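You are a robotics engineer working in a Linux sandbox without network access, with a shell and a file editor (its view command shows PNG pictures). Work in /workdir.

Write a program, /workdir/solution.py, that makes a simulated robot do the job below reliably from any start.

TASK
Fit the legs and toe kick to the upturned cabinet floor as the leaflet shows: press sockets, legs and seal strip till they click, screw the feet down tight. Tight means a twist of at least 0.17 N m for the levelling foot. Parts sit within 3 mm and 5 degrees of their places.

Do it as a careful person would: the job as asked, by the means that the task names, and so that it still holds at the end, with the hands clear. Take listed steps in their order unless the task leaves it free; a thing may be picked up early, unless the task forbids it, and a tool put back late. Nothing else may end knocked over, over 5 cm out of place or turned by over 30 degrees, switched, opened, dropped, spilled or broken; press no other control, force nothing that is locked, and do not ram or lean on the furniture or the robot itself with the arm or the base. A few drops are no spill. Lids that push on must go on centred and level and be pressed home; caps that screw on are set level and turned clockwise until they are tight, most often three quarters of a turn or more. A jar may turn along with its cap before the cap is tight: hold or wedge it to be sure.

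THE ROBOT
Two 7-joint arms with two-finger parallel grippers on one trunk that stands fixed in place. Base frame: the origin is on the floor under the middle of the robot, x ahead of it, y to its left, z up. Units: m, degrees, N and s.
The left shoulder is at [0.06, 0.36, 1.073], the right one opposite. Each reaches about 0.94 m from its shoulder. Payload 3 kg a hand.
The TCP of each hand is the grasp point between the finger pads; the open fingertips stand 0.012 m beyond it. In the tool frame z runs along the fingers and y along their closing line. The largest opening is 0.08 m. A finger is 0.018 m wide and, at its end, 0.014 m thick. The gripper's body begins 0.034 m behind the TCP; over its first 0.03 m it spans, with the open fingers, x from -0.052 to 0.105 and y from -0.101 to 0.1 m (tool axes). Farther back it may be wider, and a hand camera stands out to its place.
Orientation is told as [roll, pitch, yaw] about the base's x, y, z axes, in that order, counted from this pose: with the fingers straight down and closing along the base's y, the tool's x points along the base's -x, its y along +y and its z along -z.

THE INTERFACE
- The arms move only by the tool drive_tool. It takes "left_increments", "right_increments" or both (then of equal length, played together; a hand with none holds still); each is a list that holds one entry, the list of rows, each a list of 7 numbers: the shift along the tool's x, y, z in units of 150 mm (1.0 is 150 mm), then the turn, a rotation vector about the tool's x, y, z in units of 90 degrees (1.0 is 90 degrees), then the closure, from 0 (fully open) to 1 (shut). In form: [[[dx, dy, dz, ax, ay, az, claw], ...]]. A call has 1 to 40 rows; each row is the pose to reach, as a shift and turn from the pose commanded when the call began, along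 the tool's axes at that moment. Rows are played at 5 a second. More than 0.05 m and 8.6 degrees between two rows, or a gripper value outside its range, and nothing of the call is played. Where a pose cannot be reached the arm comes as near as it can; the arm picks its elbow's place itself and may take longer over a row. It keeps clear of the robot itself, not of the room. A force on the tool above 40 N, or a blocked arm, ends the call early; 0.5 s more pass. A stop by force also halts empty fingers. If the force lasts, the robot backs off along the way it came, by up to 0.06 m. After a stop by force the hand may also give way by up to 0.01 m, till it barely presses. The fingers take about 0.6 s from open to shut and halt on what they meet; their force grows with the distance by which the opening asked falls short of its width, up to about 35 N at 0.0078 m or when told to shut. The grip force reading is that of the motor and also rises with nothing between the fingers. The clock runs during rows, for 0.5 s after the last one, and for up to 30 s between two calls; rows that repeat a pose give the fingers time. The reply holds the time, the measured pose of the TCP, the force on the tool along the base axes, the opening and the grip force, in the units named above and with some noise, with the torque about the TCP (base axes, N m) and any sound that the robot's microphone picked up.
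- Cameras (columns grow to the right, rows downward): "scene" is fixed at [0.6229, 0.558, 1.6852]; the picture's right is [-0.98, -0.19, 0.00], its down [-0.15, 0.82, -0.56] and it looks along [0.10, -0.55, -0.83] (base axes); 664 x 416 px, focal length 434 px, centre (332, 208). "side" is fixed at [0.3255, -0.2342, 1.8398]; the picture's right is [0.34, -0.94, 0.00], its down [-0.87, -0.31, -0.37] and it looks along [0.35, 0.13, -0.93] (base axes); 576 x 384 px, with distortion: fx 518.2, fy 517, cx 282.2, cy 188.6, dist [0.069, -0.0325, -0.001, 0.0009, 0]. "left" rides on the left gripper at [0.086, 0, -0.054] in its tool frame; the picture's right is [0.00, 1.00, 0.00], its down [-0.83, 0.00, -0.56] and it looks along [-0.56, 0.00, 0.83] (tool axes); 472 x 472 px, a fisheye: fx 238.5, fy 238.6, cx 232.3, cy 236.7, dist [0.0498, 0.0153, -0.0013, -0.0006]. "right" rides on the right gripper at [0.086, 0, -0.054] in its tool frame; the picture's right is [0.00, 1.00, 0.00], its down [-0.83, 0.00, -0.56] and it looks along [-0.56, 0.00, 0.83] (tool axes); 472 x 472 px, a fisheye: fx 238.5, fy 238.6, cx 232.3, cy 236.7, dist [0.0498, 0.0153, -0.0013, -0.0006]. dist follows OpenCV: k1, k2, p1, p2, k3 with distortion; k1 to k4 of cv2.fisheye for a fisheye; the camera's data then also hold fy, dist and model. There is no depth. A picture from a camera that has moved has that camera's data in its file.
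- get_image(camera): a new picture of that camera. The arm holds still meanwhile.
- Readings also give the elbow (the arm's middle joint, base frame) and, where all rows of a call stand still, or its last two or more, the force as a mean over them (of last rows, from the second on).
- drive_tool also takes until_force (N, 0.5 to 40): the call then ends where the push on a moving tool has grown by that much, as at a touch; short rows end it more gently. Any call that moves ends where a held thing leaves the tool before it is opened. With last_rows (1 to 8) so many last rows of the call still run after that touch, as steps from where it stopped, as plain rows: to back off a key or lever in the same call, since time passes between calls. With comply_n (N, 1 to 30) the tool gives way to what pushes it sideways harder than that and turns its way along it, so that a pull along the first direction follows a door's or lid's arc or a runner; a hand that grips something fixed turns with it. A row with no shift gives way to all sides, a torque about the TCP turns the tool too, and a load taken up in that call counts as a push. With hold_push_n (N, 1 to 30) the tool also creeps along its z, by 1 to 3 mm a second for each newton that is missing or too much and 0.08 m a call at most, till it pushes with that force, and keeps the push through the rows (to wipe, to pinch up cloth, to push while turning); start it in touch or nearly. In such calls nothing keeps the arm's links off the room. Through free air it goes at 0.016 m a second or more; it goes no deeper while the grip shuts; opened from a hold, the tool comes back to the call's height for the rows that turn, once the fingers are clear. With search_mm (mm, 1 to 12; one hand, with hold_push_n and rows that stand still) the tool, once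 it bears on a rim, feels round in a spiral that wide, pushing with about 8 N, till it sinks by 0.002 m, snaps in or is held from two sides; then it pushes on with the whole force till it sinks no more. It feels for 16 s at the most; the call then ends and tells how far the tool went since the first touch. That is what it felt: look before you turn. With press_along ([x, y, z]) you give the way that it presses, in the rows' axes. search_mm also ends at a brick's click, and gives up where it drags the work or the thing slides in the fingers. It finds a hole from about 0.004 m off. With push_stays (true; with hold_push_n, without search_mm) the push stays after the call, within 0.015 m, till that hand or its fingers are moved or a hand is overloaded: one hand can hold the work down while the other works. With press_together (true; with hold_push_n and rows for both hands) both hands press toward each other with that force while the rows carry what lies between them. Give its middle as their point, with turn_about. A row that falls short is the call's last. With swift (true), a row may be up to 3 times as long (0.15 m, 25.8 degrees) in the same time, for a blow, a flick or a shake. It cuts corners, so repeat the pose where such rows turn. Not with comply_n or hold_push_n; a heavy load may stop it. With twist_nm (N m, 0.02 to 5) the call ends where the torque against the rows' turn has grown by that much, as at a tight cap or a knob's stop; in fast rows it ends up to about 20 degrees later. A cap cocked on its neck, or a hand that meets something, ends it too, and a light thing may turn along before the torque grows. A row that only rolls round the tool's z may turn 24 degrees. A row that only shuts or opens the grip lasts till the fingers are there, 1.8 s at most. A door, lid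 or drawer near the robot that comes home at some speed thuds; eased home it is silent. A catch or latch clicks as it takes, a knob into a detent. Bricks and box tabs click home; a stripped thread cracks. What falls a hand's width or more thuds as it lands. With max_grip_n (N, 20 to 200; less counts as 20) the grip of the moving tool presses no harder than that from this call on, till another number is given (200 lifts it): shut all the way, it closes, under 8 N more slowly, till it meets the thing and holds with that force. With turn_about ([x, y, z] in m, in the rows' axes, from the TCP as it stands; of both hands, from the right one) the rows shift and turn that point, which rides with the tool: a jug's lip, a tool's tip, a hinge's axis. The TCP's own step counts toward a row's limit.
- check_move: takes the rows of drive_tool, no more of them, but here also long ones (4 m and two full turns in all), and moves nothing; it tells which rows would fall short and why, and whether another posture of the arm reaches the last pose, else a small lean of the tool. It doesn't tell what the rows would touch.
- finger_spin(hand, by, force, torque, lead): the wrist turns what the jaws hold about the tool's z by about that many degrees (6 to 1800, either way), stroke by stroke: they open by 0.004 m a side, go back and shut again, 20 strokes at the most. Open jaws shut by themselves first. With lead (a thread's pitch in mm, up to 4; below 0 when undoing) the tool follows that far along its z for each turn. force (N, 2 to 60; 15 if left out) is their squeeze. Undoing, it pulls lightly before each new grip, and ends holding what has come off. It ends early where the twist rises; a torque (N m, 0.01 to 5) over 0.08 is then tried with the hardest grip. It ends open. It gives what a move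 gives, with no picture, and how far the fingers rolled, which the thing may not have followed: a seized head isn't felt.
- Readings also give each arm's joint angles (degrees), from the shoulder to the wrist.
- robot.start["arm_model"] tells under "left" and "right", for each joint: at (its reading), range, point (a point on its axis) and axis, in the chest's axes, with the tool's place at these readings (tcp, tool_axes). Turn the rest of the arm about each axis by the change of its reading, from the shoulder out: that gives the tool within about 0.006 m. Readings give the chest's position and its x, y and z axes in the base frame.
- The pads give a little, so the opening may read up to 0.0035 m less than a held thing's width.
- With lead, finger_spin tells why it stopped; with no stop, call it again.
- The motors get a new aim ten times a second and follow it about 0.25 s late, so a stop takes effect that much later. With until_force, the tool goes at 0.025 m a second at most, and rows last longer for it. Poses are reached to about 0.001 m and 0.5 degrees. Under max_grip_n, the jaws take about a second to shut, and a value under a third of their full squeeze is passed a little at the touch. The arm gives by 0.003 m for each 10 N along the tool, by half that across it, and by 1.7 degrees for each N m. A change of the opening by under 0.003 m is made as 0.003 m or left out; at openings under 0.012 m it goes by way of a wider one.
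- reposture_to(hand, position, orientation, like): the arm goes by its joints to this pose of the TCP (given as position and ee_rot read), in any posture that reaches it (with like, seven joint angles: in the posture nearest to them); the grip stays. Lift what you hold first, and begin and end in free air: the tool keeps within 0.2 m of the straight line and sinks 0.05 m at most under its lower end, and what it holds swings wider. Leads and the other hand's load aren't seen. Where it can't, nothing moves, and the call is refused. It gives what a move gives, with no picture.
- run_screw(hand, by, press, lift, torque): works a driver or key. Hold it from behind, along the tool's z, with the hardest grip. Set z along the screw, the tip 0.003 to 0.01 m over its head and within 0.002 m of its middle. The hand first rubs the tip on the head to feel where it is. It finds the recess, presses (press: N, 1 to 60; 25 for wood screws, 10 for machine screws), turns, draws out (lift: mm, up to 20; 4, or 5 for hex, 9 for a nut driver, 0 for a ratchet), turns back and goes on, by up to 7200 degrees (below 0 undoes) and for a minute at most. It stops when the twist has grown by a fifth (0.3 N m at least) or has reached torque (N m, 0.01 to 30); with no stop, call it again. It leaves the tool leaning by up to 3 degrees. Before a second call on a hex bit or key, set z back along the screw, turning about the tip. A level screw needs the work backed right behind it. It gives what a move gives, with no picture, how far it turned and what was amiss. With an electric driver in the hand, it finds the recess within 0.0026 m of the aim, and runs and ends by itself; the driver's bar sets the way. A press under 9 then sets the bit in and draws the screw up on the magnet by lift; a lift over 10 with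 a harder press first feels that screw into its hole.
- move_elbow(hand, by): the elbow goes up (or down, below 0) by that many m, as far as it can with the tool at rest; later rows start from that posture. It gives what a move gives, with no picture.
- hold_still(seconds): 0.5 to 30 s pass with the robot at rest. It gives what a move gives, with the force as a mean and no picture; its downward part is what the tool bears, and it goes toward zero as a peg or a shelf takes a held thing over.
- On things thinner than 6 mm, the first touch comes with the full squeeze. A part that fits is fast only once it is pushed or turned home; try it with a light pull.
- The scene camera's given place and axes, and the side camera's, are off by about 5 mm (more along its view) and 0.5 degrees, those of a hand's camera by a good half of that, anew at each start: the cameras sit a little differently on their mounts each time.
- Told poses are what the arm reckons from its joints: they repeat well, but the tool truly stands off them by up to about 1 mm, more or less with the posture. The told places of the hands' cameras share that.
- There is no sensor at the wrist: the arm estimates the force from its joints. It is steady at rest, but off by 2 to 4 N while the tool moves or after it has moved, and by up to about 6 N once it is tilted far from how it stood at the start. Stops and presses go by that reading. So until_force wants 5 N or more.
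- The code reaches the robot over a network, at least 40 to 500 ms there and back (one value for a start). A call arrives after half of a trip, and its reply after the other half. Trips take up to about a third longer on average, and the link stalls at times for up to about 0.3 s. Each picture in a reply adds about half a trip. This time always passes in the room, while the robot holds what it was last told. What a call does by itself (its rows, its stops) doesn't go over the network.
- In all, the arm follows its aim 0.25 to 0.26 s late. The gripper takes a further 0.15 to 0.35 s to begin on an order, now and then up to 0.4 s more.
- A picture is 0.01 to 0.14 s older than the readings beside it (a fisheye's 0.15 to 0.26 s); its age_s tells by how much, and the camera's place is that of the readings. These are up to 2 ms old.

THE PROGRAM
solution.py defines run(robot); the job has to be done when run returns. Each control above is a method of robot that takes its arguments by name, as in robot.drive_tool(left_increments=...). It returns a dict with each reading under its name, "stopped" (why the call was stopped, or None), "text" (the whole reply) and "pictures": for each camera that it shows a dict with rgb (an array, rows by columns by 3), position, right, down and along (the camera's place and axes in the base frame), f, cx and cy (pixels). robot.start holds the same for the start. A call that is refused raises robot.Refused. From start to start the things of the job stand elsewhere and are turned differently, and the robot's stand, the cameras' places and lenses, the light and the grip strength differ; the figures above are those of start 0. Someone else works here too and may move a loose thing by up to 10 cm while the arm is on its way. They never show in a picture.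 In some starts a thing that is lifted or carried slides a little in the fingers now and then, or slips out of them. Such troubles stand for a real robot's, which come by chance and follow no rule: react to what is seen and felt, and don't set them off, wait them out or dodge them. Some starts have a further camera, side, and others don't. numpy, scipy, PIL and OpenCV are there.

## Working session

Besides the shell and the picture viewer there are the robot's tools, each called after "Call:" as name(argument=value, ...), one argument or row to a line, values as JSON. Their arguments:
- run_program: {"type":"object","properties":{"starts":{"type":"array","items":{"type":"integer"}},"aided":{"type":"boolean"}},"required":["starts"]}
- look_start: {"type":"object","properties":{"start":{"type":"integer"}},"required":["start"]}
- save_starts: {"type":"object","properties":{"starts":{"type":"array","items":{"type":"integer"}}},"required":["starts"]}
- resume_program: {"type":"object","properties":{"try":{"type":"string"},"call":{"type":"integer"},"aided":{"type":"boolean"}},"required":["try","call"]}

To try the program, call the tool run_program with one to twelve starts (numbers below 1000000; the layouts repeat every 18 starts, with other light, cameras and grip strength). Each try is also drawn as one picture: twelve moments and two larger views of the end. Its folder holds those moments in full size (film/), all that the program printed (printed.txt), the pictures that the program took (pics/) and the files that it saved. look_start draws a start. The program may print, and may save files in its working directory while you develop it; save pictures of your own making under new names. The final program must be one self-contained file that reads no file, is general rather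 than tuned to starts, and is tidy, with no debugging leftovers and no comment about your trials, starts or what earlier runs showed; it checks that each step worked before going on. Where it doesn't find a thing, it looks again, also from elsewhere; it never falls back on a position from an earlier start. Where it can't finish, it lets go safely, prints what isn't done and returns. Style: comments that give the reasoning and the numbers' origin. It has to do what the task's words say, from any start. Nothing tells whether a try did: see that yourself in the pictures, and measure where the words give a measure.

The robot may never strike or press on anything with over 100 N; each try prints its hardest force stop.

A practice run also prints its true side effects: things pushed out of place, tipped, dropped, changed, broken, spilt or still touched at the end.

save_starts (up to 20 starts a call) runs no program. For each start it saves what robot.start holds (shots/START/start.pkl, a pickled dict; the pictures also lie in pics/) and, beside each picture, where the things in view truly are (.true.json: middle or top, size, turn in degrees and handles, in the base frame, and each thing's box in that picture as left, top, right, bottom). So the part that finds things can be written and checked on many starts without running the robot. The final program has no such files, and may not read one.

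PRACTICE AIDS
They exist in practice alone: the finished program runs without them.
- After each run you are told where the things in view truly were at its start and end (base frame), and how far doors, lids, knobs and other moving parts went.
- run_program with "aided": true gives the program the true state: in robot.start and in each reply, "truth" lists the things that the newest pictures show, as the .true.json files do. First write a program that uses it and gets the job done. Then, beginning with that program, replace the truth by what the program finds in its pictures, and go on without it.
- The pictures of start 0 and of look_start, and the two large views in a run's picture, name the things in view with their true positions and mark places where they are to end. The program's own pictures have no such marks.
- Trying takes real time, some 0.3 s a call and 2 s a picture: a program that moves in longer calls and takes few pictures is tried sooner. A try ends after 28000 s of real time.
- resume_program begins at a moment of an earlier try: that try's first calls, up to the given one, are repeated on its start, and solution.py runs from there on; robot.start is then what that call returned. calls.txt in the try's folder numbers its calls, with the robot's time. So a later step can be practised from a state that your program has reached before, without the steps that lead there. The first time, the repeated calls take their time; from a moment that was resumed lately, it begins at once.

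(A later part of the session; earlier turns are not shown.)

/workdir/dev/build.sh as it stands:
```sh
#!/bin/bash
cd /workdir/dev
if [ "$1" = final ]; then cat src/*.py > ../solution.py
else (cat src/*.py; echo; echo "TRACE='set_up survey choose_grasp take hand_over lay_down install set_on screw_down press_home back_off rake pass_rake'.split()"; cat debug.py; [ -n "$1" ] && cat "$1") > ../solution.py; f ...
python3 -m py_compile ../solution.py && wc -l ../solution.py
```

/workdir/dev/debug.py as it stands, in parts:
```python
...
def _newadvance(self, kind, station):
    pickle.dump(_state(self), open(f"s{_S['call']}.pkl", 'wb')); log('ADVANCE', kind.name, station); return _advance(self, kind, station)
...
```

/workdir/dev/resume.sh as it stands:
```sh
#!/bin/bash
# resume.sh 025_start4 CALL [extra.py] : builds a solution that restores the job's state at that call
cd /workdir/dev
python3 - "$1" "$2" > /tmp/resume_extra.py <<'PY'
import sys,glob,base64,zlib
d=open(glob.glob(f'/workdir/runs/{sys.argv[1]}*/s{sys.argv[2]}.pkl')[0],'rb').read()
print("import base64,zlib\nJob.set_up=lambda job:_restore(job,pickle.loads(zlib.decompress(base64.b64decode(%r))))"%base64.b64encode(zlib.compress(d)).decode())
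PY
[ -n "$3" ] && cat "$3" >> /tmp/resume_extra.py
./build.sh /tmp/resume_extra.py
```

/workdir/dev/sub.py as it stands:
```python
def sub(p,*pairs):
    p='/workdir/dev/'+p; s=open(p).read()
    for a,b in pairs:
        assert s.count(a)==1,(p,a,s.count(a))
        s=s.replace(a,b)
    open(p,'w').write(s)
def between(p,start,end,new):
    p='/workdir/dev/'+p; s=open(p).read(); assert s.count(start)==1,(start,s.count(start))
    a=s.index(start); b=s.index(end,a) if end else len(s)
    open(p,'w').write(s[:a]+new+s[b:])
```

```bash
cd /workdir/dev && cat src/40_arm.py src/20_parts.py
```

```text
# ---------------------------------------------------------------------------------------------
# Moving an arm.
# ---------------------------------------------------------------------------------------------
class Trouble(Exception):
    """A step went wrong in a way that a new look and another attempt may mend."""


DOWN = np.diag([-1.0, 1.0, -1.0, 1.0])      # the tool with its fingers straight down
FINGERTIP = 12 * MM                         # beyond the TCP
PAD = 3.75 * MM                             # a pad's middle, beyond the TCP
OPEN = 0.08
FULL_STRETCH = 0.716                        # shoulder to wrist; a straight arm has 0.719


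def tool(yaw, pitch=0, roll=0):
    return spin(Z, yaw) @ spin(Y, pitch) @ spin(X, roll) @ DOWN


def aimed(point, yaw, pitch, distance):
    """The tool pose whose camera has the point in the middle of its picture, that far away."""
    pose = tool(yaw, pitch)
    return shift(point - apply(pose @ CAMERA, distance * Z)) @ pose


def backed(pose, distance):
    return pose @ shift(-distance * Z)


def raised(pose, height):
    return shift(height * Z) @ pose


def lean_and_yaw(pose):
    """The tool's orientation as a turn about the vertical and then a lean (rotation vector)."""
    lean = swing(-Z, pose[:3, 2])
    return rotation_vector(lean), bearing(lean[:3, :3].T @ -pose[:3, 0])


class Arm:
    def __init__(self, robot, readings, name):
        self.robot, self.readings, self.name = robot, readings, name
        self.side = 1 if name == 'left' else -1
        self.shoulder = np.array(readings['chest position']) + [0.06, 0.36 * self.side, 0]
        self.mount = np.zeros(6)        # where its camera truly sits, from the told pose
        self.drift = np.zeros(3)        # where this arm reads a point, from where the right one does
        self.held = None                # the part in the fingers, posed in the tool frame
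        self.pinch = 0.0                # the opening at which it was gripped
        self.heard = ''
        self.snags = []                 # poses at which something went wrong
        self.aim, self.closure = self.pose, 1 - min(self.opening / OPEN, 1)

    def call(self, control, **arguments):
        try:
            reply = getattr(self.robot, control)(**arguments)
        except self.robot.Refused as refusal:
            raise Trouble(f'the robot refused: {refusal}') from refusal
        self.readings.update(reply)
        self.heard += ' ' + str(reply.get('heard', ''))
        return reply

    def reading(self, name):
        return self.readings[f'{self.name}_{name}']

    @property
    def pose(self):
        return shift(self.reading('position') - self.drift) @ tool(*self.reading('ee_rot')[::-1])

    @property
    def opening(self):
        return self.reading('opening')

    @property
    def load(self):
        """The held part where it is in the room."""
        return self.held.at(self.pose @ self.held.pose)

    def mid_yaw(self, point):
        """The yaw at which the last joint is in the middle of its range of 164 degrees each way."""
        return bearing(point - self.shoulder) - 45 * self.side

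    def stretch(self, pose):
        """Shoulder to wrist; the wrist is 0.207 m behind the TCP and 0.088 m aside."""
        fingers = pose[..., :3, 2]
        wrist = pose[..., :3, 3] - 0.207 * fingers - self.shoulder
        return np.hypot(norm(np.cross(wrist, fingers)) - 0.088, (wrist * fingers).sum(-1))

    def strain(self, pose):
        """0 for an easy pose, more toward the arm's limits or near a snag, infinite beyond."""
        stretch = self.stretch(pose)
        if stretch > FULL_STRETCH or pose[1, 3] * self.side < -0.32:     # the other arm rests there
            return np.inf
        twist = abs(wrap(lean_and_yaw(pose)[1] - self.mid_yaw(place(pose))))
        if twist > 152:
            return np.inf
        snagged = sum(ramp(norm(np.divide(apart(pose, snag), (0.05, 30))), 1, 0) for snag in self.snags)
        return (25 * ramp(stretch, 0.68, FULL_STRETCH) ** 2 + 10 * ramp(twist, 110, 152) + twist / 60
                + 20 * snagged)

    def within_reach(self, pose, stretch):
        """The pose, drawn toward the shoulder till the arm is stretched no more than that."""
        while self.stretch(pose) > stretch:
            pose = shift(MM * unit(self.shoulder - place(pose)) * [1, 1, 0]) @ pose
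        return pose

    def path(self, waypoints, pace=0.04, start=None):
        """Poses a row apart. The yaw always goes the way round that the last joint allows."""
        poses = []
        for a, b in itertools.pairwise([self.aim if start is None else start, *waypoints]):
            ends = []
            for pose in (a, b):
                lean, yaw = lean_and_yaw(pose)
                mid = self.mid_yaw(place(pose))
                ends.append(np.r_[place(pose), lean, mid + wrap(yaw - mid)])
            change = ends[1] - ends[0]
            turn = np.hypot(norm(change[3:6]), change[6])
            # Downward it goes at half the pace: whatever is met there cannot give way.
            count = int(max(norm(change[:3]) / pace, -change[2] / 0.02, turn / 6.8)) + 1
            for row in np.linspace(*ends, count + 1)[1:]:
                poses.append(nudge(row[:6]) @ tool(row[6]))
        return poses

    def drive(self, poses, **options):
        """Plays the poses, in as many calls as it takes. Returns why it was stopped, or None."""
        while poses:
            steps = [inverse(self.aim) @ pose for pose in poses[:40]]
            turns = [rotation_vector(step) for step in steps]
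            count = next((i for i, turn in enumerate(turns) if norm(turn) > 165), len(steps))
            rows = [[*(place(step) / 0.15).tolist(), *(turn / 90).tolist(), float(self.closure)]
                    for step, turn in zip(steps[:count], turns)]
            reply = self.call('drive_tool', **{self.name + '_increments': [rows]}, **options)
            # Rows count from the commanded pose. The arm lands some 0.4 mm off it at random, so
            # it is tracked, and taken from the readings where the robot has changed it.
            goal, poses = poses[count - 1], poses[count:]
            error = inverse(goal) @ self.pose
            if reply['stopped'] or 'hold_push_n' in options or norm(place(error)) > 2 * MM:
                self.aim = self.pose
            else:
                self.aim = goal @ nudge(0.3 * np.r_[place(error), rotation_vector(error)])
            if self.held and (self.opening < self.pinch / 3 or 'left the tool' in str(reply['stopped'])):
                name, self.held = self.held.kind.name, None
                raise Trouble(f'the {name} slipped out of the {self.name} hand')
            if reply['stopped']:
                return reply['stopped']
        return None

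    def raise_elbow(self):
        """Left to itself the elbow wanders sideways, and the right one has a wall beside it.
        Joints 2 and 3 tell how far the arm's plane leans from the upright."""
        second, third = np.sin(np.radians(self.reading('joint angles')[1:3]))
        if abs(second * third) > np.sin(np.radians(15)):
            self.call('move_elbow', hand=self.name, by=0.3)

    def move(self, *waypoints, pace=0.04):
        """Through free air, a few rows at a time so as to mind the elbow. The last pose is
        repeated, so that the arm stands still for a picture."""
        goal = waypoints[-1]
        poses, stopped = self.path(waypoints, pace) + [goal], None
        while poses and not stopped:
            self.raise_elbow()
            count = 6 if len(poses) > 8 else 8
            stopped, poses = self.drive(poses[:count]), poses[count:]
        if not stopped and 2 * MM < apart(self.pose, goal)[0] < 0.03:      # what was left of a push
            stopped = self.drive(self.path([goal]) + [goal])
        distance, turn = apart(self.pose, goal)
        if stopped or distance > 5 * MM or turn > 4:
            raise Trouble(f'the {self.name} arm did not get there ({stopped or "out of reach"})')

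    def feel(self, *waypoints, pace=0.002, force=6):
        """Moves till there or till it touches something; returns how far short it stopped. The
        estimated force can jump in free air too, so a touch counts once a new go gets no farther."""
        short = np.inf
        while True:
            stopped = self.drive(self.path(waypoints, pace), until_force=force)
            waypoints, before = waypoints[-1:], short
            short = apart(self.pose, waypoints[0])[0]
            if not stopped or short < 1.5 * MM or short > before - 1.5 * MM:
                return short

    def downward(self):
        """The way to aim for a straight push down. A loaded arm gives so that its hand would skid
        outward; aiming a fifth toward the shoulder cancels that."""
        return unit(0.2 * unit((self.shoulder - place(self.aim)) * [1, 1, 0]) - Z)

    def press(self, poses, force, **options):
        """Plays the poses while pushing down. The push stays on afterward."""
        along = (self.downward() @ self.aim[:3, :3]).tolist()
        return self.drive(poses, hold_push_n=force, press_along=along, **options)

    def open(self, opening):
        self.held, self.closure = None, 1 - opening / OPEN
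        self.drive([self.aim])

    def grip(self, held, force=200, square=True):
        """Shuts the jaws on a part. The pads give, so the opening reads up to 3.5 mm too little."""
        self.closure = 1
        self.drive([self.aim] * 2, max_grip_n=force)
        excess = self.opening / MM - held.grip.width
        if self.opening < 5 * MM or (square and not -4 < excess < 2.5):
            raise Trouble(f'the {self.name} hand did not get hold of the {held.kind.name}')
        self.held, self.pinch = held, self.opening

    def look(self):
        picture = self.call('get_image', camera=self.name)['pictures'][self.name]
        return View(picture, self.mount, self.pose, self.opening)


# ---------------------------------------------------------------------------------------------
# The parts, the cabinet floor and the hand. All sizes (mm) are measured from close pictures.
# A part's frame has its origin at the middle of its underside, as it stands when fitted.
# ---------------------------------------------------------------------------------------------
@dataclasses.dataclass(eq=False)
class Grip:
    """A way for the jaws to hold a part."""
    width: float        # between the jaws
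    handles: list       # places for the pads' middle
    run: np.ndarray     # how far from there they may be, either way, if need be
    across: np.ndarray  # the line along which the jaws close
    step: int = 360     # all this repeats after such a turn about z; 15 stands for a round place


@dataclasses.dataclass(eq=False)
class Kind:
    name: str
    count: int
    solids: list        # the main one comes first
    period: int         # it fits the same after this turn about z; 0: after any turn
    shade: tuple        # least and most brightness, as a share of the bench's
    seat: float         # height of its origin over the panel once fitted
    entry: float        # how far above that it first meets what takes it
    bears: float        # and how far above that it rests till it is pressed or screwed home
    rests: list         # the turns from upright in which it lies still on a flat top, upright first
    grips: list         # the one by which it is fitted comes first
    delivered: int = 0  # the rest in which it is laid out

    def at(self, pose, grip=None):
        return Thing(self.solids, pose, self, grip or self.grips[0])

    def resting(self, rest, spot, yaw=0):
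        """The part lying so, with its middle over a spot of the ground."""
        thing = self.at(spin(Z, yaw) @ rest)
        return thing.at(shift(spot - thing.centre * [1, 1, 0] - thing.heights()[0] * Z) @ thing.pose)


PEGS = list(itertools.product((-16, 16), repeat=2))
CLIP_X, CLIP_Y = 95, 38         # the clips' middles, along the toe kick and off it


def clip(x):
    """One of the toe kick's C-shaped clips, with its stem and its plate."""
    ring = [Solid([(x + r * np.cos(t), CLIP_Y + r * np.sin(t), z) for r in (16.8, 19.7)
                   for t in np.radians([start, start + 19]) for z in (44, 56)])
            for start in range(47, 313, 19)]
    return ring + [box((x - 6, x + 6), (8, 20), (44, 56)), box((x - 19, x + 19), (8, 10), (36, 63))]


# The slanting rests follow from the sizes: plate and collar, stem and disc, edge and clips.
SOCKET = Kind('socket', 4, [box(25.5, 25.5, (10.5, 17.7), 1.4), lathe((20.4, 15), (20.4, 40))]
              + [lathe((3.3, 0), (4.3, 2), (4.3, 11), x=x, y=y, sides=8) for x, y in PEGS],
              period=90, shade=(0, 1.0), seat=-10, entry=10, bears=2,
              rests=[spin(Y, turn) for turn in (0, 102, 180)],
              grips=[Grip(40.5, [30 * Z], 8 * Z, Y, 15), Grip(51, [12 * Z, (-14, 0, 13)], 8 * X, Y, 90)])
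# A lying leg is taken near its plain end, which leaves room for the other hand; one that lies
# crosswise at the edge of the arm's reach, from end to end.
LEG = Kind('leg', 4, [lathe((14.4, 0), (16.1, 1.7), (16.1, 58.8), (13.4, 62.2)),
                      lathe((10.7, 61), (10.7, 73), (9.7, 74))],
           period=0, shade=(0.5, 5), seat=8, entry=22, bears=2.5,
           rests=[spin(Y, turn) for turn in (0, 90)], delivered=1,
           grips=[Grip(32, [49 * Z], 10 * Z, Y, 15), Grip(32, [16 * Z], 25 * Z, Y, 10),
                  Grip(74, [37 * Z], 0 * Z, Z)])
# A foot is held by the rim of its disc, by its stem, or from end to end.
FOOT = Kind('foot', 4, [lathe((25.2, 19), (25.4, 30.6), (24.8, 32)),
                        lathe((14.7, 0), (15.6, 0.9), (15.6, 20))],
            period=0, shade=(0, 1.3), seat=70, entry=12, bears=9,
            rests=[spin(Y, turn) for turn in (0, 62, 90, 180)],
            grips=[Grip(50, [26 * Z], 4 * Z, Y, 15), Grip(31, [6 * Z], 3 * Z, Y, 15),
                   Grip(32, [(12, 0, 16)], 4 * X, Z, 90)])
# The toe kick is held by its top edge, by a clip, or by its bottom edge.
BOARD = Kind('toe kick', 1, [box(134, 8, (0, 80))] + clip(CLIP_X) + clip(-CLIP_X),
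             period=360, shade=(0.3, 6), seat=0, entry=38, bears=0,
             rests=[spin(X, turn) for turn in (0, -41.5, 90)],
             grips=[Grip(16, [63 * Z, 66 * Z], 70 * X, Y),
                    Grip(32, [(x - 2.7, 52, 50) for x in (CLIP_X, -CLIP_X)], 2 * Z, X),
                    Grip(16, [15 * Z], 110 * X, Y)])
# The strip is taken off its middle: the camera then sees an end, and so any slide.
STRIP = Kind('seal strip', 1, [box(134, 10.3, (0, 13)), box(134, 1.5, (12, 21))],
             period=180, shade=(0.3, 4), seat=70.3, entry=10.5, bears=2,
             rests=[spin(X, turn) for turn in (0, 90)],
             grips=[Grip(20.5, [(40, 0, 9), (-40, 0, 9)], 50 * X, Y),
                    Grip(21, [(40, 0, 10.5), (-40, 0, 10.5)], 50 * X, Z)])
KINDS = [SOCKET, LEG, BOARD, FOOT, STRIP]       # in the leaflet's order
# The far stations come first, so that a leaning hand never has to reach over a taller part.
STEPS = [(kind, station) for kind in KINDS for station in (range(4) if kind.count > 1 else [None])]

# The panel's frame: origin at the middle of its top, x away from its front edge.
PANEL = [box(125, 134, (-18, 0))]
STATIONS = np.array([(86, 95, 0), (86, -95, 0), (-44, 95, 0), (-44, -95, 0)]) * MM
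HOLES = np.array([station + np.array([x, y, 0]) * MM for station in STATIONS for x, y in PEGS])
HOLE = [lathe((4.7, -0.1), (4.7, 0), sides=24)]
CORNER_BLOCKS = [box(sorted((85 * x, 140 * x)), sorted((95 * y, 149 * y)), (-18, -3))
                 for x in (1, -1) for y in (1, -1)]

# The leaflet's stand is a wedge; its origin is at the middle of its front edge.
LEAFLET = [Solid([(x, y, z) for x, z in ((0, 0), (193, 0), (193, 265)) for y in (-210, 210)])]


@functools.cache
def hand_solids(opening):
    """The hand in the tool frame at an opening in whole mm; its camera sees the first five."""
    half = opening / 2
    solids = []
    for side in (1, -1):
        solids.append(box(9, sorted((side * half, side * (half + 14))), (-5, 12.5)))
        solids.append(Solid([(x, side * (half + y), z) for x in (-11, 11)
                             for y, z in ((0, -5), (14, -5), (27, -20), (27, -34), (0, -34))]))
    body = Solid([(side * x, y, z) for side in (1, -1) for y in (-102, 102)
                  for x, z in ((21, -34), (33, -100))])
    plug, camera, stay = (box((-52, -25), 17, (-80, -45)), box((74, 108), 16, (-85, -48)),
                          box((30, 80), 10, (-100, -70)))
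    wrist, knob = lathe((48, -260), (48, -100), sides=16), box(95, 28, (-150, -115))
    return solids + [body, plug, camera, stay, wrist, knob]
```

```bash
cd /workdir/dev && cat debug.py | head -120; ls /workdir/runs | tail -30; ls /workdir/runs/030_start31*/s*.pkl | xargs -n1 basename | sort -V | tr '\n' ' '; ./resume.sh 030_start31 359
```

```text
# ======================= development only =======================
import pickle, time, traceback, sys, os
np.set_printoptions(precision=2, suppress=True, linewidth=200); ALWAYS_SIGHT = True
_LOG = open('log.txt', 'w', buffering=1); _S = {'call': 0, 'pic': 0, 'job': None, 'truth': None, 't': 0, 'depth': 0}
def log(*a): print(f"[{_S['call']:4d} {_S['t']:6.1f}]", *a, file=_LOG)
_print = print
def print(*a, **k):
    _print(*a, **k)
    if 'file' not in k: log('PRINT', *a)
def _pp(T):
    l, y = lean_and_yaw(T); return f"{place(T)*1000} lean {l[:2]} yaw {y:.1f}"
class _Robot:
    def __init__(s, r): s.r = r; s.start = r.start; s.Refused = r.Refused
    def __getattr__(s, name):
        def f(**k):
            r = getattr(s.r, name)(**k); _S['call'] += 1; _S['t'] = r.get('time_s', _S['t'])
            if r.get('truth'): _S['truth'] = r['truth']
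            h = 'left' if 'left_increments' in k or k.get('hand') == 'left' else 'right'
            if name != 'get_image' and h + '_position' in r:
                n = len(k[h + '_increments'][0]) if h + '_increments' in k else 0
                o = {a: b for a, b in k.items() if 'increments' not in a and a != 'press_along'}
                extra = {a: b for a, b in r.items() if not a.startswith(('left', 'right', 'chest', 'time', 'text', 'stopped', 'pictures', 'truth'))}
                log('    .', h[0], name if name != 'drive_tool' else n, o or '', np.array(r[h + '_position']) * 1000, r[h + '_ee_rot'], 'F', r[h + '_force'], 'T', r[h + '_wrist_torque'], 'o', r[h + '_opening'], r[h + '_finger_force'], 'J', np.array(r[h + '_joint angles']).round().astype(int), 'Ey', round(r[h + '_elbow'][1], 2), 'sw', round(np.degrees(np.arcsin(np.prod(np.sin(np.radians(r[h + '_joint angles'][1:3])))))), extra or '', ('STOP ' + r['stopped'][:110]) if r['stopped'] else '')
            return r
        return f
_K = {k.name: k for k in KINDS}
_th = lambda t: t and (t.kind.name, t.pose, t.kind.grips.index(t.grip))
_unth = lambda t: t and _K[t[0]].at(t[1], _K[t[0]].grips[t[2]])
_look = Arm.look
def _newlook(self):
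    v = _look(self); picture = self.readings['pictures'][self.name]; v.n = _S['pic']; _S['pic'] += 1
    w = _S['job'].world
    th = _th
    pickle.dump(dict(pic={k: x for k, x in picture.items()}, mount=self.mount, pose=self.pose, opening=self.opening, drift=self.drift, truth=_S['truth'], held=self.held and th(self.held), name=self.name, call=_S['call'],
                     loose=w and [th(t) for t in w.loose], fitted=w and [th(t) for t in w.assembly()], panel=w and w.panel), open(f'v{v.n:03d}.pkl', 'wb'))
    note = ''
    for a in _S['job'].arms:
        if a.held and _S['truth']:
            L = a.load; c = [t for t in _S['truth'] if t['name'].split()[-1] in L.kind.name + ' board' and norm(np.array(t['centre']) - L.centre) < 0.04 and ('board' not in t['name'] or L.kind is BOARD)]
            if c:
                t = min(c, key=lambda t: norm(np.array(t['centre']) - L.centre)); e = (np.array(t['centre']) - L.centre) @ a.pose[:3, :3] * 1000
                note += f" HELD {a.name[0]} {L.kind.name} err(tool) {e.round(1)} tilt {t['tilt']} vs {angle(L.pose[:3,2], Z):.0f} yaw {wrap(t['yaw'] - bearing(L.pose[:,0]), 90):.0f}"
    log('  look', v.n, self.name, note); return v
Arm.look = _newlook
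_fit = Fit.__init__
def _newfit(self, views, things, doubt, axes, *a, **k):
    _fit(self, views, things, doubt, axes, *a, **k)
    who = sys._getframe(1).f_code.co_name
    if who not in ("fit_resting", "find_leaflet", "fitted", "<genexpr>", "tumbled"):
        log('  fit', who, [v.n for v in views], len(things), 'step', self.step * [1e3, 1e3, 1e3, 1, 1, 1], 'spread', self.spread * [1e3, 1e3, 1e3, 1, 1, 1], f'seen {self.seen:.2f} sup {self.support:.2f}')
Fit.__init__ = _newfit
def _short(x):
    if isinstance(x, Arm): return x.name
    if isinstance(x, Kind): return x.name
    if isinstance(x, Grasp): return f'Grasp({x.arm.name} {_short(x.thing)} g{x.held.kind.grips.index(x.held.grip)} {"" if x.square else "AWKWARD "}{_pp(x.pose)} cost {x.cost:.0f})'
    if isinstance(x, np.ndarray) and x.shape == (4, 4): return _pp(x)
    if isinstance(x, (int, float, str, type(None))): return str(x)
    if isinstance(x, Thing): return f'{x.kind and x.kind.name}{"" if x.pose[2,2] > 0.999 else round(angle(x.pose[:3,2], Z))}@{(x.centre*1000).round(1)}'
    return type(x).__name__
def _trace(cls, name, after=None):
    f = getattr(cls, name)
    def g(self, *a, **k):
        t = time.process_time(); log('>', name, *map(_short, a))
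        r = f(self, *a, **k); dt = time.process_time() - t
        if r is not None or after or dt > 3: log('<', name, _short(r), f'{dt:.1f}s', after(self, *a) if after else '')
        return r
    setattr(cls, name, g)
def _dump(job, *a):
    w = job.world
    pickle.dump(dict(low=w.bench.low, high=w.bench.high, panel=w.panel, leaflet=w.leaflet.pose, clutter=w.clutter, loose=[_th(t) for t in w.loose], mounts=[a.mount for a in job.arms], drift=job.left.drift), open('world.pkl', 'wb'))
    return f'panel {place(w.panel)*1000} {bearing(w.panel[:,0]):.2f} drift {job.left.drift*1000} bench {w.bench.low} {w.bench.high} clutter {len(w.clutter)} ' + ' | '.join(_short(t) for t in w.loose)
for _n in TRACE: 
    if hasattr(Job, _n): _trace(Job, _n, {'set_up': _dump, 'set_on': lambda j, arm, *a: f'z {arm.pose[2,3]*1000:.1f}'}.get(_n))
_fh = fit_held
def fit_held(view, load, tool, others=()):
    r, s = _fh(view, load, tool, others)
    log('  hold', view.n, load.kind.name, 'moved', ((r.centre - load.centre) @ tool[:3, :3] * 1000).round(1), f'{angle(r.pose[:3,2], load.pose[:3,2]):.1f} sup {s:.2f}'); return r, s
_adopt = Job.adopt
def _newadopt(self, found):
    log('  found', ' | '.join(f'{_short(t)} {s:.2f}' for t, s in found.items())); _adopt(self, found)
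Job.adopt = _newadopt
_stroke = Job.stroke
def _newstroke(self, arm, station, span):
    p, t = _stroke(self, arm, station, span); log(f'  stroke {span} proud {p*1000:.1f} twist {t:.2f}'); return p, t
Job.stroke = _newstroke
_K = {k.name: k for k in KINDS}
def _state(job):
    w = job.world; th = _th
    return dict(bench=dict(vars(w.bench)), leaflet=w.leaflet.pose, clutter=w.clutter, loose=[th(t) for t in w.loose], fitted={(k.name, st): t.pose for (k, st), t in w.fitted.items()},
                arms=[dict(mount=a.mount, drift=a.drift, held=th(a.held), pinch=a.pinch, aim=a.aim, closure=a.closure) for a in job.arms], done=[(k.name, st) for k, st in w.done], active=job.active.name, unseen=job.unseen, first_things=[_th(t) for t in job.first_things if t.kind], pic=_S['pic'], call=_S['call'])
def _restore(job, d):
    th = _unth
    b = Bench.__new__(Bench); vars(b).update(d['bench']); w = job.world = World(b, Thing(LEAFLET, d['leaflet']))
    w.clutter = d['clutter']; w.loose = [th(t) for t in d['loose']]; w.fitted = {(_K[k], st): _K[k].at(p) for (k, st), p in d['fitted'].items()}
    for a, e in zip(job.arms, d['arms']): vars(a).update(e); a.held = th(e['held'])
    w.done = {(_K[k], st) for k, st in d['done']}; job.active = getattr(job, d['active']); job.unseen = d['unseen']; _S['pic'] = d['pic']; _S['call'] = d['call']
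_advance = Job.advance
def _newadvance(self, kind, station):
    pickle.dump(_state(self), open(f"s{_S['call']}.pkl", 'wb')); log('ADVANCE', kind.name, station); return _advance(self, kind, station)
Job.advance = _newadvance
_init = Job.__init__
def _newinit(self, robot): _S['job'] = self; _init(self, robot)
Job.__init__ = _newinit
_run = run
def run(robot):
    t = time.process_time()
    try: _run(_Robot(robot))
    except Exception:
        log(traceback.format_exc()); _print(traceback.format_exc()[-600:])
    log('END cpu', time.process_time() - t)
029_start25
029_start26
029_start27
029_start28
029_start29
030_start31
030_start32
030_start33
030_start34
030_start35
030_start36
030_start37
030_start38
030_start39
030_start40
030_start41
030_start42
031_start0
031_start1
031_start10
031_start11
031_start13
031_start14
031_start17
031_start3
031_start4
031_start6
031_start8
032_start14
033_start10
s71.pkl s80.pkl s88.pkl s100.pkl s108.pkl s119.pkl s127.pkl s135.pkl s144.pkl s160.pkl s180.pkl s189.pkl s198.pkl s219.pkl s230.pkl s240.pkl s246.pkl s262.pkl s277.pkl s307.pkl s312.pkl s318.pkl s338.pkl s348.pkl s359.pkl s373.pkl s385.pkl 2092 ../solution.py
```

```bash
cd /workdir/dev && cat B L C T; ./B 030_start31 330 400 | cut -c1-220 | head -50
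```

```text
#!/bin/bash
# brief log
./L "$@" | grep -v "ADVANCE\|> choose\|> take\|> install\|> set_on\|sight_seat\|press_home\|back_off\|set_up" | sed 's/  */ /g' | cut -c1-${W:-170}
#!/bin/bash
# L rundir [from] [to] : log without the calls
grep -v "^\[.*\]     \. \|survey\|genexpr\|   look [0-9]* [a-z]* $\|choose_grasp list" /workdir/runs/$1*/log.txt | awk -v a=${2:-0} -v b=${3:-99999} '{s=substr($0,2,4)+0; if(substr($0,1,1)!="[" || (s>=a && s<=b)) print}' | cut -c1-${W:-200}
#!/bin/bash
grep -v genexpr /workdir/runs/$1*/log.txt | awk -v a=${2:-0} -v b=${3:-99999} '{s=substr($0,2,4)+0; if(s>=a && s<=b) print}' | sed 's/  */ /g; s/stopped in row//; s/the force on the tool changed by as much as was asked.*/touch/' | cut -c1-${W:-230}
#!/bin/bash
# T run pattern before after : calls around the troubles
for n in $(grep "PRINT Trouble: .*$2" /workdir/runs/$1*/log.txt | cut -c2-5); do echo "--- $1 $n"; ./C $1 $((n-$3)) $((n+$4)) | sed "s/ J \[.*sw -*[0-9]*//; s/ T \[[^]]*\]//; s/'stops so far': '[^']*'//; s/spread.*seen/seen/"; done
[ 338 743.5] look 51 right HELD r leg err(tool) [1.5 0.3 2.2] tilt 52 vs 54 yaw 9
[ 338 743.5] hold 51 leg moved [0.2 0.4 0.8] 0.6 sup 0.93
[ 342 749.5] look 52 right HELD r leg err(tool) [0.8 0.1 0.8] tilt 2 vs 0 yaw 14
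[ 342 749.5] hold 52 leg moved [ 0.4 0.1 -0.2] 0.2 sup 0.97
[ 343 754.5] < set_on [644.51 9.94 800.66] lean [-4.63 0.61] yaw 75.3 0.3s z 802.1
[ 348 763.2] < choose_grasp Grasp(left leg90@[934.7 293.5 736.9] g0 AWKWARD [933.73 310.8 749.48] lean [ 6.17 -41.17] yaw -151.8 cost 116) 8.4s 
[ 357 787.7] PRINT Trouble: the leg is not where it was.
[ 371 808.5] fit tumbled [54, 55, 56] 1 step [-1.09 -0.05 -0.04 -0.06 -3.11 -2.43] spread [ 0.98 0.86 1.36 14.16 4.13 2.69] seen 0.90 sup 0.38
[ 371 808.5] fit tumbled [54, 55, 56] 1 step [-1.83 0.51 -0.86 -0.08 -2.33 -2.78] spread [ 1.35 0.94 1.47 14.05 4.58 2.99] seen 0.89 sup 0.35
[ 371 808.5] fit tumbled [54, 55, 56] 1 step [-2.43 -0.18 -0.16 -0.95 -1.88 -1.75] spread [ 1.13 0.92 1.55 14.39 4.76 3.14] seen 0.91 sup 0.35
[ 371 808.5] fit tumbled [54, 55, 56] 1 step [ 1.51 -1.93 -1.02 0.55 -0.92 4.87] spread [ 1.2 1.46 2.15 13.5 5.27 3.41] seen 0.93 sup 0.37
[ 371 808.5] fit tumbled [54, 55, 56] 1 step [ 0.22 -0.75 -0.54 -0.12 1.88 5.18] spread [ 1.27 1.63 2.23 13.27 6.15 4.95] seen 0.92 sup 0.39
[ 371 808.5] fit tumbled [54, 55, 56] 1 step [-2.92 1.34 -1.42 -0.66 -6.94 -6.36] spread [ 1.77 1.14 1.54 14.55 4.56 3.23] seen 0.90 sup 0.34
[ 371 808.5] fit tumbled [54, 55, 56] 1 step [ 5.92 -0.2 -0.08 -0.53 -6.09 -5.25] spread [ 0.54 1.01 1.49 14.41 3.88 2.8 ] seen 0.95 sup 0.44
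[ 371 808.5] fit tumbled [54, 55, 56] 1 step [ 0.68 1.21 -2.4 -1.4 5.15 1.79] spread [ 1.27 0.98 1.67 14.5 4.69 2.98] seen 0.89 sup 0.37
[ 371 808.5] fit tumbled [54, 55, 56] 1 step [-0.01 5.04 -7.65 -1.87 1.21 1.03] spread [ 2.17 1.78 1.77 14.03 3.73 1.86] seen 0.98 sup 0.26
[ 371 808.5] fit tumbled [54, 55, 56] 1 step [ 6.19 1.17 -2.84 0.16 7.07 1.33] spread [ 1.94 1.29 1.1 14.55 3.74 2. ] seen 1.00 sup 0.28
[ 371 808.5] fit tumbled [54, 55, 56] 1 step [ 1.24 1.64 -4.71 -1.93 0.76 -0.99] spread [ 1.42 1.01 1.39 13.35 3.69 1.72] seen 1.00 sup 0.27
[ 371 808.5] fit tumbled [54, 55, 56] 1 step [-3.8 1.54 -6.01 5.4 7.61 2.49] spread [ 2.31 1.26 1.05 10.63 3.38 1.8 ] seen 0.96 sup 0.27
[ 371 808.5] fit tumbled [54, 55, 56] 1 step [-2.07 2.07 -4.77 -1.11 4.3 1.33] spread [ 2.39 1.19 1.39 14.56 4.01 1.84] seen 0.95 sup 0.26
[ 371 808.5] fit tumbled [54, 55, 56] 1 step [-1.35 0.79 -1.5 -0.84 2.7 1.2 ] spread [ 2.51 0.64 1.35 14.84 3.69 1.58] seen 0.95 sup 0.25
[ 371 808.5] fit tumbled [54, 55, 56] 1 step [ 1.99 0.86 -3.32 -0.97 5.98 0.34] spread [ 1.73 0.83 1.2 14.82 3.76 1.72] seen 0.95 sup 0.25
[ 371 808.5] fit tumbled [54, 55, 56] 1 step [ 1.76 4.4 -6.86 -1.03 1.79 0.05] spread [ 1.98 1.55 1.7 13.51 4. 1.92] seen 0.93 sup 0.27
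[ 371 808.5] fit tumbled [54, 55, 56] 1 step [ 4.07 2.09 -4.51 -0.39 5.13 1.24] spread [ 1.68 1.41 1.31 13.47 3.72 1.9 ] seen 1.00 sup 0.29
[ 371 808.5] fit tumbled [54, 55, 56] 1 step [ 1.93 2.05 -5.38 -0.03 1.84 0.94] spread [ 1.62 1.78 1.17 14.35 3.42 1.77] seen 1.00 sup 0.29
[ 371 808.5] fit tumbled [54, 55, 56] 1 step [ 3.06 2.11 -5.14 -1.63 7.16 2.02] spread [ 2.2 1.31 1.2 13.96 3.98 1.95] seen 1.00 sup 0.27
[ 371 808.5] fit tumbled [54, 55, 56] 1 step [-0.48 2.31 -4.8 -0.99 -4.09 -1.21] spread [ 1.85 1.46 1.22 14.25 3.38 1.64] seen 1.00 sup 0.27
[ 371 808.5] fit tumbled [54, 55, 56] 1 step [ 0.4 1.72 -4.68 -1.19 -2.94 0.05] spread [ 1.11 1.09 1.26 14.12 3.66 1.75] seen 1.00 sup 0.29
[ 371 808.5] fit tumbled [54, 55, 56] 1 step [ 3.99 2.13 -5.03 -0.93 -1.42 -0.7 ] spread [ 1.12 1.6 1.19 14.37 3.51 1.69] seen 1.00 sup 0.30
[ 371 808.5] fit tumbled [54, 55, 56] 1 step [ 1.18 1.06 -4.96 5.18 6.26 2.1 ] spread [ 1.79 1.04 1.13 10.94 3.56 1.92] seen 1.00 sup 0.25
[ 371 808.5] fit tumbled [54, 55, 56] 1 step [ 1.04 1.13 -4.12 -0.91 6.09 1.93] spread [ 1.82 1.2 1.22 13.69 3.64 1.75] seen 1.00 sup 0.25
[ 371 808.5] fit tumbled [54, 55, 56] 1 step [ 1.49 4.8 -7.56 -1. 13.18 7.93] spread [ 2.11 1.88 1.49 14.04 4.67 2.58] seen 0.95 sup 0.27
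[ 371 808.5] fit tumbled [54, 55, 56] 1 step [ -1.05 1.23 -5.49 -0.99 -13.53 -3.57] spread [ 1.83 1.06 1.89 12.77 4.04 4.51] seen 0.90 sup 0.24
[ 371 808.5] fit tumbled [54, 55, 56] 1 step [ 1.03 0.73 -2.5 -0.39 3.03 -0.69] spread [ 1.92 0.83 1.18 12.93 3.51 1.72] seen 0.88 sup 0.26
[ 371 808.5] fit tumbled [54, 55, 56] 1 step [ 1.25 1.22 -3.13 2.26 -3.72 -1.87] spread [ 1.41 0.84 1.19 12.44 3.84 1.82] seen 0.87 sup 0.24
[ 371 808.5] fit tumbled [54, 55, 56] 1 step [-3.18 1.26 -3.33 0.91 -3.7 -1.2 ] spread [ 2.34 1.44 1.37 14.63 3.89 1.86] seen 0.85 sup 0.26
[ 371 808.5] fit tumbled [54, 55, 56] 1 step [ 0.54 1.85 -4.02 0.57 -4.86 -1.18] spread [ 2.04 1.49 1.22 14.59 3.64 1.68] seen 0.86 sup 0.24
[ 371 808.5] fit tumbled [54, 55, 56] 1 step [ 2.27 1.39 -4.58 -0.43 -2.35 -2.59] spread [ 1.61 1.44 1.3 14.01 3.93 1.69] seen 0.84 sup 0.24
[ 371 808.5] fit tumbled [54, 55, 56] 1 step [ 2.64 1.46 -4.14 -0.51 4.63 0.61] spread [ 1.97 1.29 1.21 13.64 3.77 1.63] seen 0.84 sup 0.25
[ 371 808.5] found leg90@[959.2 228.5 736.9] 0.95
[ 371 808.5] PRINT Trouble: no leg is in sight and in reach.
[ 383 853.5] fit tumbled [57, 58, 59] 1 step [ 3.73 3.26 -6.73 -0.14 5.38 1.36] spread [ 1.83 1.62 1.29 13.5 3.78 1.79] seen 0.93 sup 0.27
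[ 383 853.5] fit tumbled [57, 58, 59] 1 step [ 3.66 2.41 -3.49 0.37 1.93 0.51] spread [ 1.75 1.06 1.09 13.51 3.63 1.72] seen 0.92 sup 0.25
[ 383 853.5] fit tumbled [57, 58, 59] 1 step [ 0.64 2.47 -4.81 -0.1 -2.13 -1.41] spread [ 3.44 1.44 1.43 14.42 4.13 1.88] seen 0.90 sup 0.25
[ 383 853.5] fit tumbled [57, 58, 59] 1 step [-0.5 3.74 -7.33 1.39 -2.21 -2.21] spread [ 2.52 2.37 1.37 14.04 4.28 1.85] seen 0.87 sup 0.24
[ 383 853.5] fit tumbled [57, 58, 59] 1 step [ 1.81 2.66 -5.35 0.5 1.94 0.18] spread [ 1.95 1.47 1.23 13.83 3.81 1.88] seen 0.87 sup 0.24
[ 383 853.5] fit tumbled [57, 58, 59] 1 step [ 1.49 4.44 -6.43 0.04 -6.54 1.55] spread [ 1.84 2.04 2.61 13.84 4.52 3.79] seen 0.87 sup 0.19
[ 383 853.5] fit tumbled [57, 58, 59] 1 step [-1.94 2.66 -4.97 -1.04 -1.09 -0.71] spread [ 2.42 1.24 1.45 13.63 4.07 1.81] seen 0.84 sup 0.24
[ 383 853.5] fit tumbled [57, 58, 59] 1 step [ 0.18 1.22 -2.71 -0.05 -2.34 -1.52] spread [ 2.18 0.87 1.29 14.84 4.02 1.82] seen 0.84 sup 0.24
[ 383 853.5] fit tumbled [57, 58, 59] 1 step [ 0.2 1.47 -1.65 -0.04 -0.18 -0.98] spread [ 1.25 1.3 1.43 13.75 4.33 2.89] seen 0.90 sup 0.35
```

Call:
resume_program(
  try="030_start31",
  call=359,
  aided=true,
)

```text
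start 31: the program ran to its end; ended at 838 s after 16 calls; force stops 0; side effects: none; picture: runs/034_start31/film.png
truly, at the start (base frame, m): toe kick board middle [0.693, -0.401, 0.76], turned -175.0 degrees; leg socket middle [0.758, 0.143, 0.74], turned -165.0 degrees; leg socket middle [0.586, 0.119, 0.74], turned 83.0 degrees; leg socket middle [0.707, 0.345, 0.74], turned 164.0 degrees; leg socket middle [0.566, 0.216, 0.74], turned 173.0 degrees; cabinet leg middle [0.665, 0.109, 0.736], turned 104.0 degrees; cabinet leg middle [0.67, 0.242, 0.736], turned 50.0 degrees; cabinet leg middle [0.792, 0.31, 0.736], turned 64.0 degrees; cabinet leg middle [0.935, 0.294, 0.736], turned 67.0 degrees; levelling foot middle [0.595, -0.29, 0.736], turned -98.0 degrees; levelling foot middle [0.673, -0.299, 0.736], turned -85.0 degrees; levelling foot middle [0.756, -0.292, 0.736], turned -67.0 degrees; levelling foot middle [0.884, -0.381, 0.736], turned -136.0 degrees; floor seal strip middle [0.704, -0.489, 0.73], turned -174.0 degrees; door plank middle [0.655, 0.428, 0.732], turned 0.0 degrees; cabinet floor panel middle [0.688, -0.085, 0.729], turned -90.0 degrees
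truly, at the end (base frame, m): toe kick board middle [0.693, -0.401, 0.76], turned -175.0 degrees; leg socket middle [0.644, 0.009, 0.748], turned 180.0 degrees; leg socket middle [0.774, -0.181, 0.748], turned 90.0 degrees; leg socket middle [0.644, -0.181, 0.748], turned 180.0 degrees; leg socket middle [0.774, 0.009, 0.748], turned 180.0 degrees; cabinet leg middle [0.774, 0.009, 0.783], turned -60.0 degrees; cabinet leg middle [0.774, -0.181, 0.783], turned 59.0 degrees; cabinet leg middle [0.644, 0.009, 0.783], turned -1.0 degrees; cabinet leg middle [0.959, 0.229, 0.736], turned -12.0 degrees; levelling foot middle [0.595, -0.29, 0.736], turned -98.0 degrees; levelling foot middle [0.673, -0.299, 0.736], turned -85.0 degrees; levelling foot middle [0.756, -0.292, 0.736], turned -67.0 degrees; levelling foot middle [0.884, -0.381, 0.736], turned -136.0 degrees; floor seal strip middle [0.704, -0.489, 0.73], turned -174.0 degrees; door plank middle [0.655, 0.578, 0.732], turned 0.0 degrees; door plank middle [0.655, 0.503, 0.732], turned 0.0 degrees
Not done: leg, toe kick, foot, foot, foot, foot, seal strip.
0.  ,  1.  ]]), array([[ 0.,  0.,  1.,  0.],
       [ 0.,  1.,  0.,  0.],
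       [-1.,  0.,  0.,  0.],
       [ 0.,  0.,  0.,  1.]]), array([[-1.,  0.,  0.,  0.],
       [ 0.,  1.,  0.,  0.],
       [-0.,  0., -1.,  0.],
       [ 0.,  0.,  0.,  1.]])], grips=[Grip(width=50, handles=[array([ 0.,  0., 26.])], run=array([0., 0., 4.]), across=array([0., 1., 0.]), step=15), Grip(width=31, handles=[array([0., 0., 6.])], run=array([0., 0., 3.]), across=array([0., 1., 0.]), step=15), Grip(width=32, handles=[(12, 0, 16)], run=array([4., 0., 0.]), across=array([0., 0., 1.]), step=90)], delivered=0), 0)
```

```bash
cd /workdir/dev && grep -v "fit tumbled" /workdir/runs/034_start31/log.txt | cut -c1-200 | tail -50
```

```text
[ 371  809.2]   look 56 left 
[ 371  809.2] < survey list 0.7s 
[ 371  809.2]   found leg90@[959.7 227.9 736.9] 0.94
[ 371  809.2] > screw_down 0
[ 372  832.8]     . l 6  [714.  354.  999.9] [2.6, 6.6, -53.8] F [2.3, -1.0, -0.6] T [0.02, 0.26, -0.22] o 0.0801 0.1 J [ 11  23 -10  97  -3  62 -51] Ey 0.34 sw -4  
[ 373  834.8]     . l 6  [ 661.2  449.2 1010.8] [2.9, 2.5, -29.2] F [0.7, -0.7, -0.8] T [0.04, 0.06, -0.25] o 0.0801 0.1 J [  7  14 -16 110   0  57 -37] Ey 0.36 sw -4  
[ 374  836.8]     . l 6  [ 608.6  545.3 1020.1] [0.4, 0.2, -3.9] F [1.7, -1.6, -0.8] T [0.34, 0.05, -0.19] o 0.0801 0.1 J [  2   9 -22 116   3  56 -25] Ey 0.39 sw -3  
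[ 375  838.1]     . l 3  [ 600.2  560.4 1019.3] [0.2, -0.1, -0.2] F [0.9, -0.1, 0.2] T [0.09, 0.22, -0.18] o 0.0801 0.0 J [  2   8 -22 117   4  56 -23] Ey 0.39 sw -3  
[ 375  838.1] PRINT Not done: leg, toe kick, foot, foot, foot, foot, seal strip.
[ 375  838.1] Traceback (most recent call last):
  File "solution.py", line 2087, in run
    try: _run(_Robot(robot))
         ~~~~^^^^^^^^^^^^^^^
  File "solution.py", line 1974, in run
    job.work()
    ~~~~~~~~^^
  File "solution.py", line 1956, in work
    self.persist(lambda: self.advance(*step), lambda: step in self.world.done or self.fruitless > 2, 20)
    ~~~~~~~~~~~~^^^^^^^^^^^^^^^^^^^^^^^^^^^^^^^^^^^^^^^^^^^^^^^^^^^^^^^^^^^^^^^^^^^^^^^^^^^^^^^^^^^^^^^^
  File "solution.py", line 1945, in persist
    step()
    ~~~~^^
  File "solution.py", line 1956, in <lambda>
    self.persist(lambda: self.advance(*step), lambda: step in self.world.done or self.fruitless > 2, 20)
                         ~~~~~~~~~~~~^^^^^^^
  File "solution.py", line 2079, in _newadvance
    pickle.dump(_state(self), open(f"s{_S['call']}.pkl", 'wb')); log('ADVANCE', kind.name, station); return _advance(self, kind, station)
                                                                                                            ~~~~~~~~^^^^^^^^^^^^^^^^^^^^^
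  File "solution.py", line 1902, in advance
    self.screw_down(station)
    ~~~~~~~~~~~~~~~^^^^^^^^^
  File "solution.py", line 2044, in g
    r = f(self, *a, **k); dt = time.process_time() - t
  File "solution.py", line 1848, in screw_down
    foot = world.fitted.pop((FOOT, station))
KeyError: (Kind(name='foot', count=4, solids=[<<run_path>.Solid object at 0x7f417da85f50>, <<run_path>.Solid object at 0x7f417da86050>], period=0, shade=(0, 1.3), seat=70, entry=12, bears=9, rests=[ar
       [0., 1., 0., 0.],
       [0., 0., 1., 0.],
       [0., 0., 0., 1.]]), array([[ 0.47,  0.  ,  0.88,  0.  ],
       [ 0.  ,  1.  ,  0.  ,  0.  ],
       [-0.88,  0.  ,  0.47,  0.  ],
       [ 0.  ,  0.  ,  0.  ,  1.  ]]), array([[ 0.,  0.,  1.,  0.],
       [ 0.,  1.,  0.,  0.],
       [-1.,  0.,  0.,  0.],
       [ 0.,  0.,  0.,  1.]]), array([[-1.,  0.,  0.,  0.],
       [ 0.,  1.,  0.,  0.],
       [-0.,  0., -1.,  0.],
       [ 0.,  0.,  0.,  1.]])], grips=[Grip(width=50, handles=[array([ 0.,  0., 26.])], run=array([0., 0., 4.]), across=array([0., 1., 0.]), step=15), Grip(width=31, handles=[array([0., 0., 6.])], run

[ 375  838.1] END cpu 21.929268713000003
```

```bash
cd /workdir/dev && python3 - <<'E'
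from sub import sub
sub('debug.py', ("def _newadvance(self, kind, station):\n", "def _newadvance(self, kind, station):\n    if (kind, station) in self.world.done: return\n"))
E
sed -i 's/grep -v "^\\\[\.\*\\\]     \\\. \\|survey/grep -v "^\\[.*\\]     \\. \\|fit tumbled\\|survey/' L; cat L; sed -i 's/grep -v genexpr/grep -v "genexpr\\|fit tumbled"/' C; ./resume.sh 030_start31 359
```

```text
#!/bin/bash
# L rundir [from] [to] : log without the calls
grep -v "^\[.*\]     \. \|fit tumbled\|survey\|genexpr\|   look [0-9]* [a-z]* $\|choose_grasp list" /workdir/runs/$1*/log.txt | awk -v a=${2:-0} -v b=${3:-99999} '{s=substr($0,2,4)+0; if(substr($0,1,1)!="[" || (s>=a && s<=b)) print}' | cut -c1-${W:-200}
2093 ../solution.py
```

Call:
resume_program(
  try="030_start31",
  call=359,
  aided=true,
)

```text
start 31: the program ran to its end; ended at 1004 s after 132 calls; force stops 0; side effects: none; picture: runs/035_start31/film.png
truly, at the start (base frame, m): toe kick board middle [0.693, -0.401, 0.76], turned -175.0 degrees; leg socket middle [0.758, 0.143, 0.74], turned -165.0 degrees; leg socket middle [0.586, 0.119, 0.74], turned 83.0 degrees; leg socket middle [0.707, 0.345, 0.74], turned 164.0 degrees; leg socket middle [0.566, 0.216, 0.74], turned 173.0 degrees; cabinet leg middle [0.665, 0.109, 0.736], turned 104.0 degrees; cabinet leg middle [0.67, 0.242, 0.736], turned 50.0 degrees; cabinet leg middle [0.792, 0.31, 0.736], turned 64.0 degrees; cabinet leg middle [0.935, 0.294, 0.736], turned 67.0 degrees; levelling foot middle [0.595, -0.29, 0.736], turned -98.0 degrees; levelling foot middle [0.673, -0.299, 0.736], turned -85.0 degrees; levelling foot middle [0.756, -0.292, 0.736], turned -67.0 degrees; levelling foot middle [0.884, -0.381, 0.736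], turned -136.0 degrees; floor seal strip middle [0.704, -0.489, 0.73], turned -174.0 degrees; door plank middle [0.655, 0.428, 0.732], turned 0.0 degrees; cabinet floor panel middle [0.688, -0.085, 0.729], turned -90.0 degrees
truly, at the end (base frame, m): toe kick board middle [0.693, -0.401, 0.76], turned -175.0 degrees; leg socket middle [0.644, 0.009, 0.748], turned 180.0 degrees; leg socket middle [0.774, -0.181, 0.748], turned 90.0 degrees; leg socket middle [0.644, -0.181, 0.748], turned 180.0 degrees; leg socket middle [0.774, 0.009, 0.748], turned 180.0 degrees; cabinet leg middle [0.774, 0.009, 0.783], turned -60.0 degrees; cabinet leg middle [0.774, -0.181, 0.783], turned 59.0 degrees; cabinet leg middle [0.644, 0.009, 0.783], turned -1.0 degrees; cabinet leg middle [0.959, 0.229, 0.736], turned -12.0 degrees; levelling foot middle [0.595, -0.29, 0.736], turned -98.0 degrees; levelling foot middle [0.673, -0.299, 0.736], turned -85.0 degrees; levelling foot middle [0.756, -0.292, 0.736], turned -67.0 degrees; levelling foot middle [0.884, -0.381, 0.736], turned -136.0 degrees; floor seal strip middle [0.66, 0.165, 0.73], turned 0.0 degrees; door plank middle [0.655, 0.428, 0.732], turned 0.0 degrees; door plank middle [0.655, 0.503, 0.732], turned 0.0 degrees
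Trouble: the robot refused: row 1 steps farther than a row can; nothing moved.
Trouble: the robot refused: row 1 steps farther than a row can; nothing moved.
Trouble: the robot refused: row 1 steps farther than a row can; nothing moved.
Trouble: the robot refused: row 1 steps farther than a row can; nothing moved.
Trouble: the robot refused: row 1 steps farther than a row can; nothing moved.
Trouble: the robot refused: row 1 steps farther than a row can; nothing moved.
Trouble: the left arm did not get there (out of reach).
Trouble: the robot refused: row 1 steps farther than a row can; nothing moved.
Trouble: the left arm did not get there (out of reach).
Trouble: the left arm did not get there (out of reach).
Trouble: the left arm did not get there (out of reach).
Trouble: the left arm did not get there (out of reach).
Trouble: the left arm did not get there (out of reach).
Trouble: the robot refused: row 1 steps farther than a row can; nothing moved.
Trouble: the robot refused: row 1 steps farther than a row can; nothing moved.
Trouble: the robot refused: row 1 steps farther than a row can; nothing moved.
Trouble: the robot refused: row 1 steps farther than a row can; nothing moved.
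Trouble: the robot refused: row 1 steps farther than a row can; nothing moved.
Trouble: the robot refused: row 1 steps farther than a row can; nothing moved.
Trouble: the robot refused: row 1 steps farther than a row can; nothing moved.
Not done: leg, toe kick, foot, foot, foot, foot, seal strip.
```

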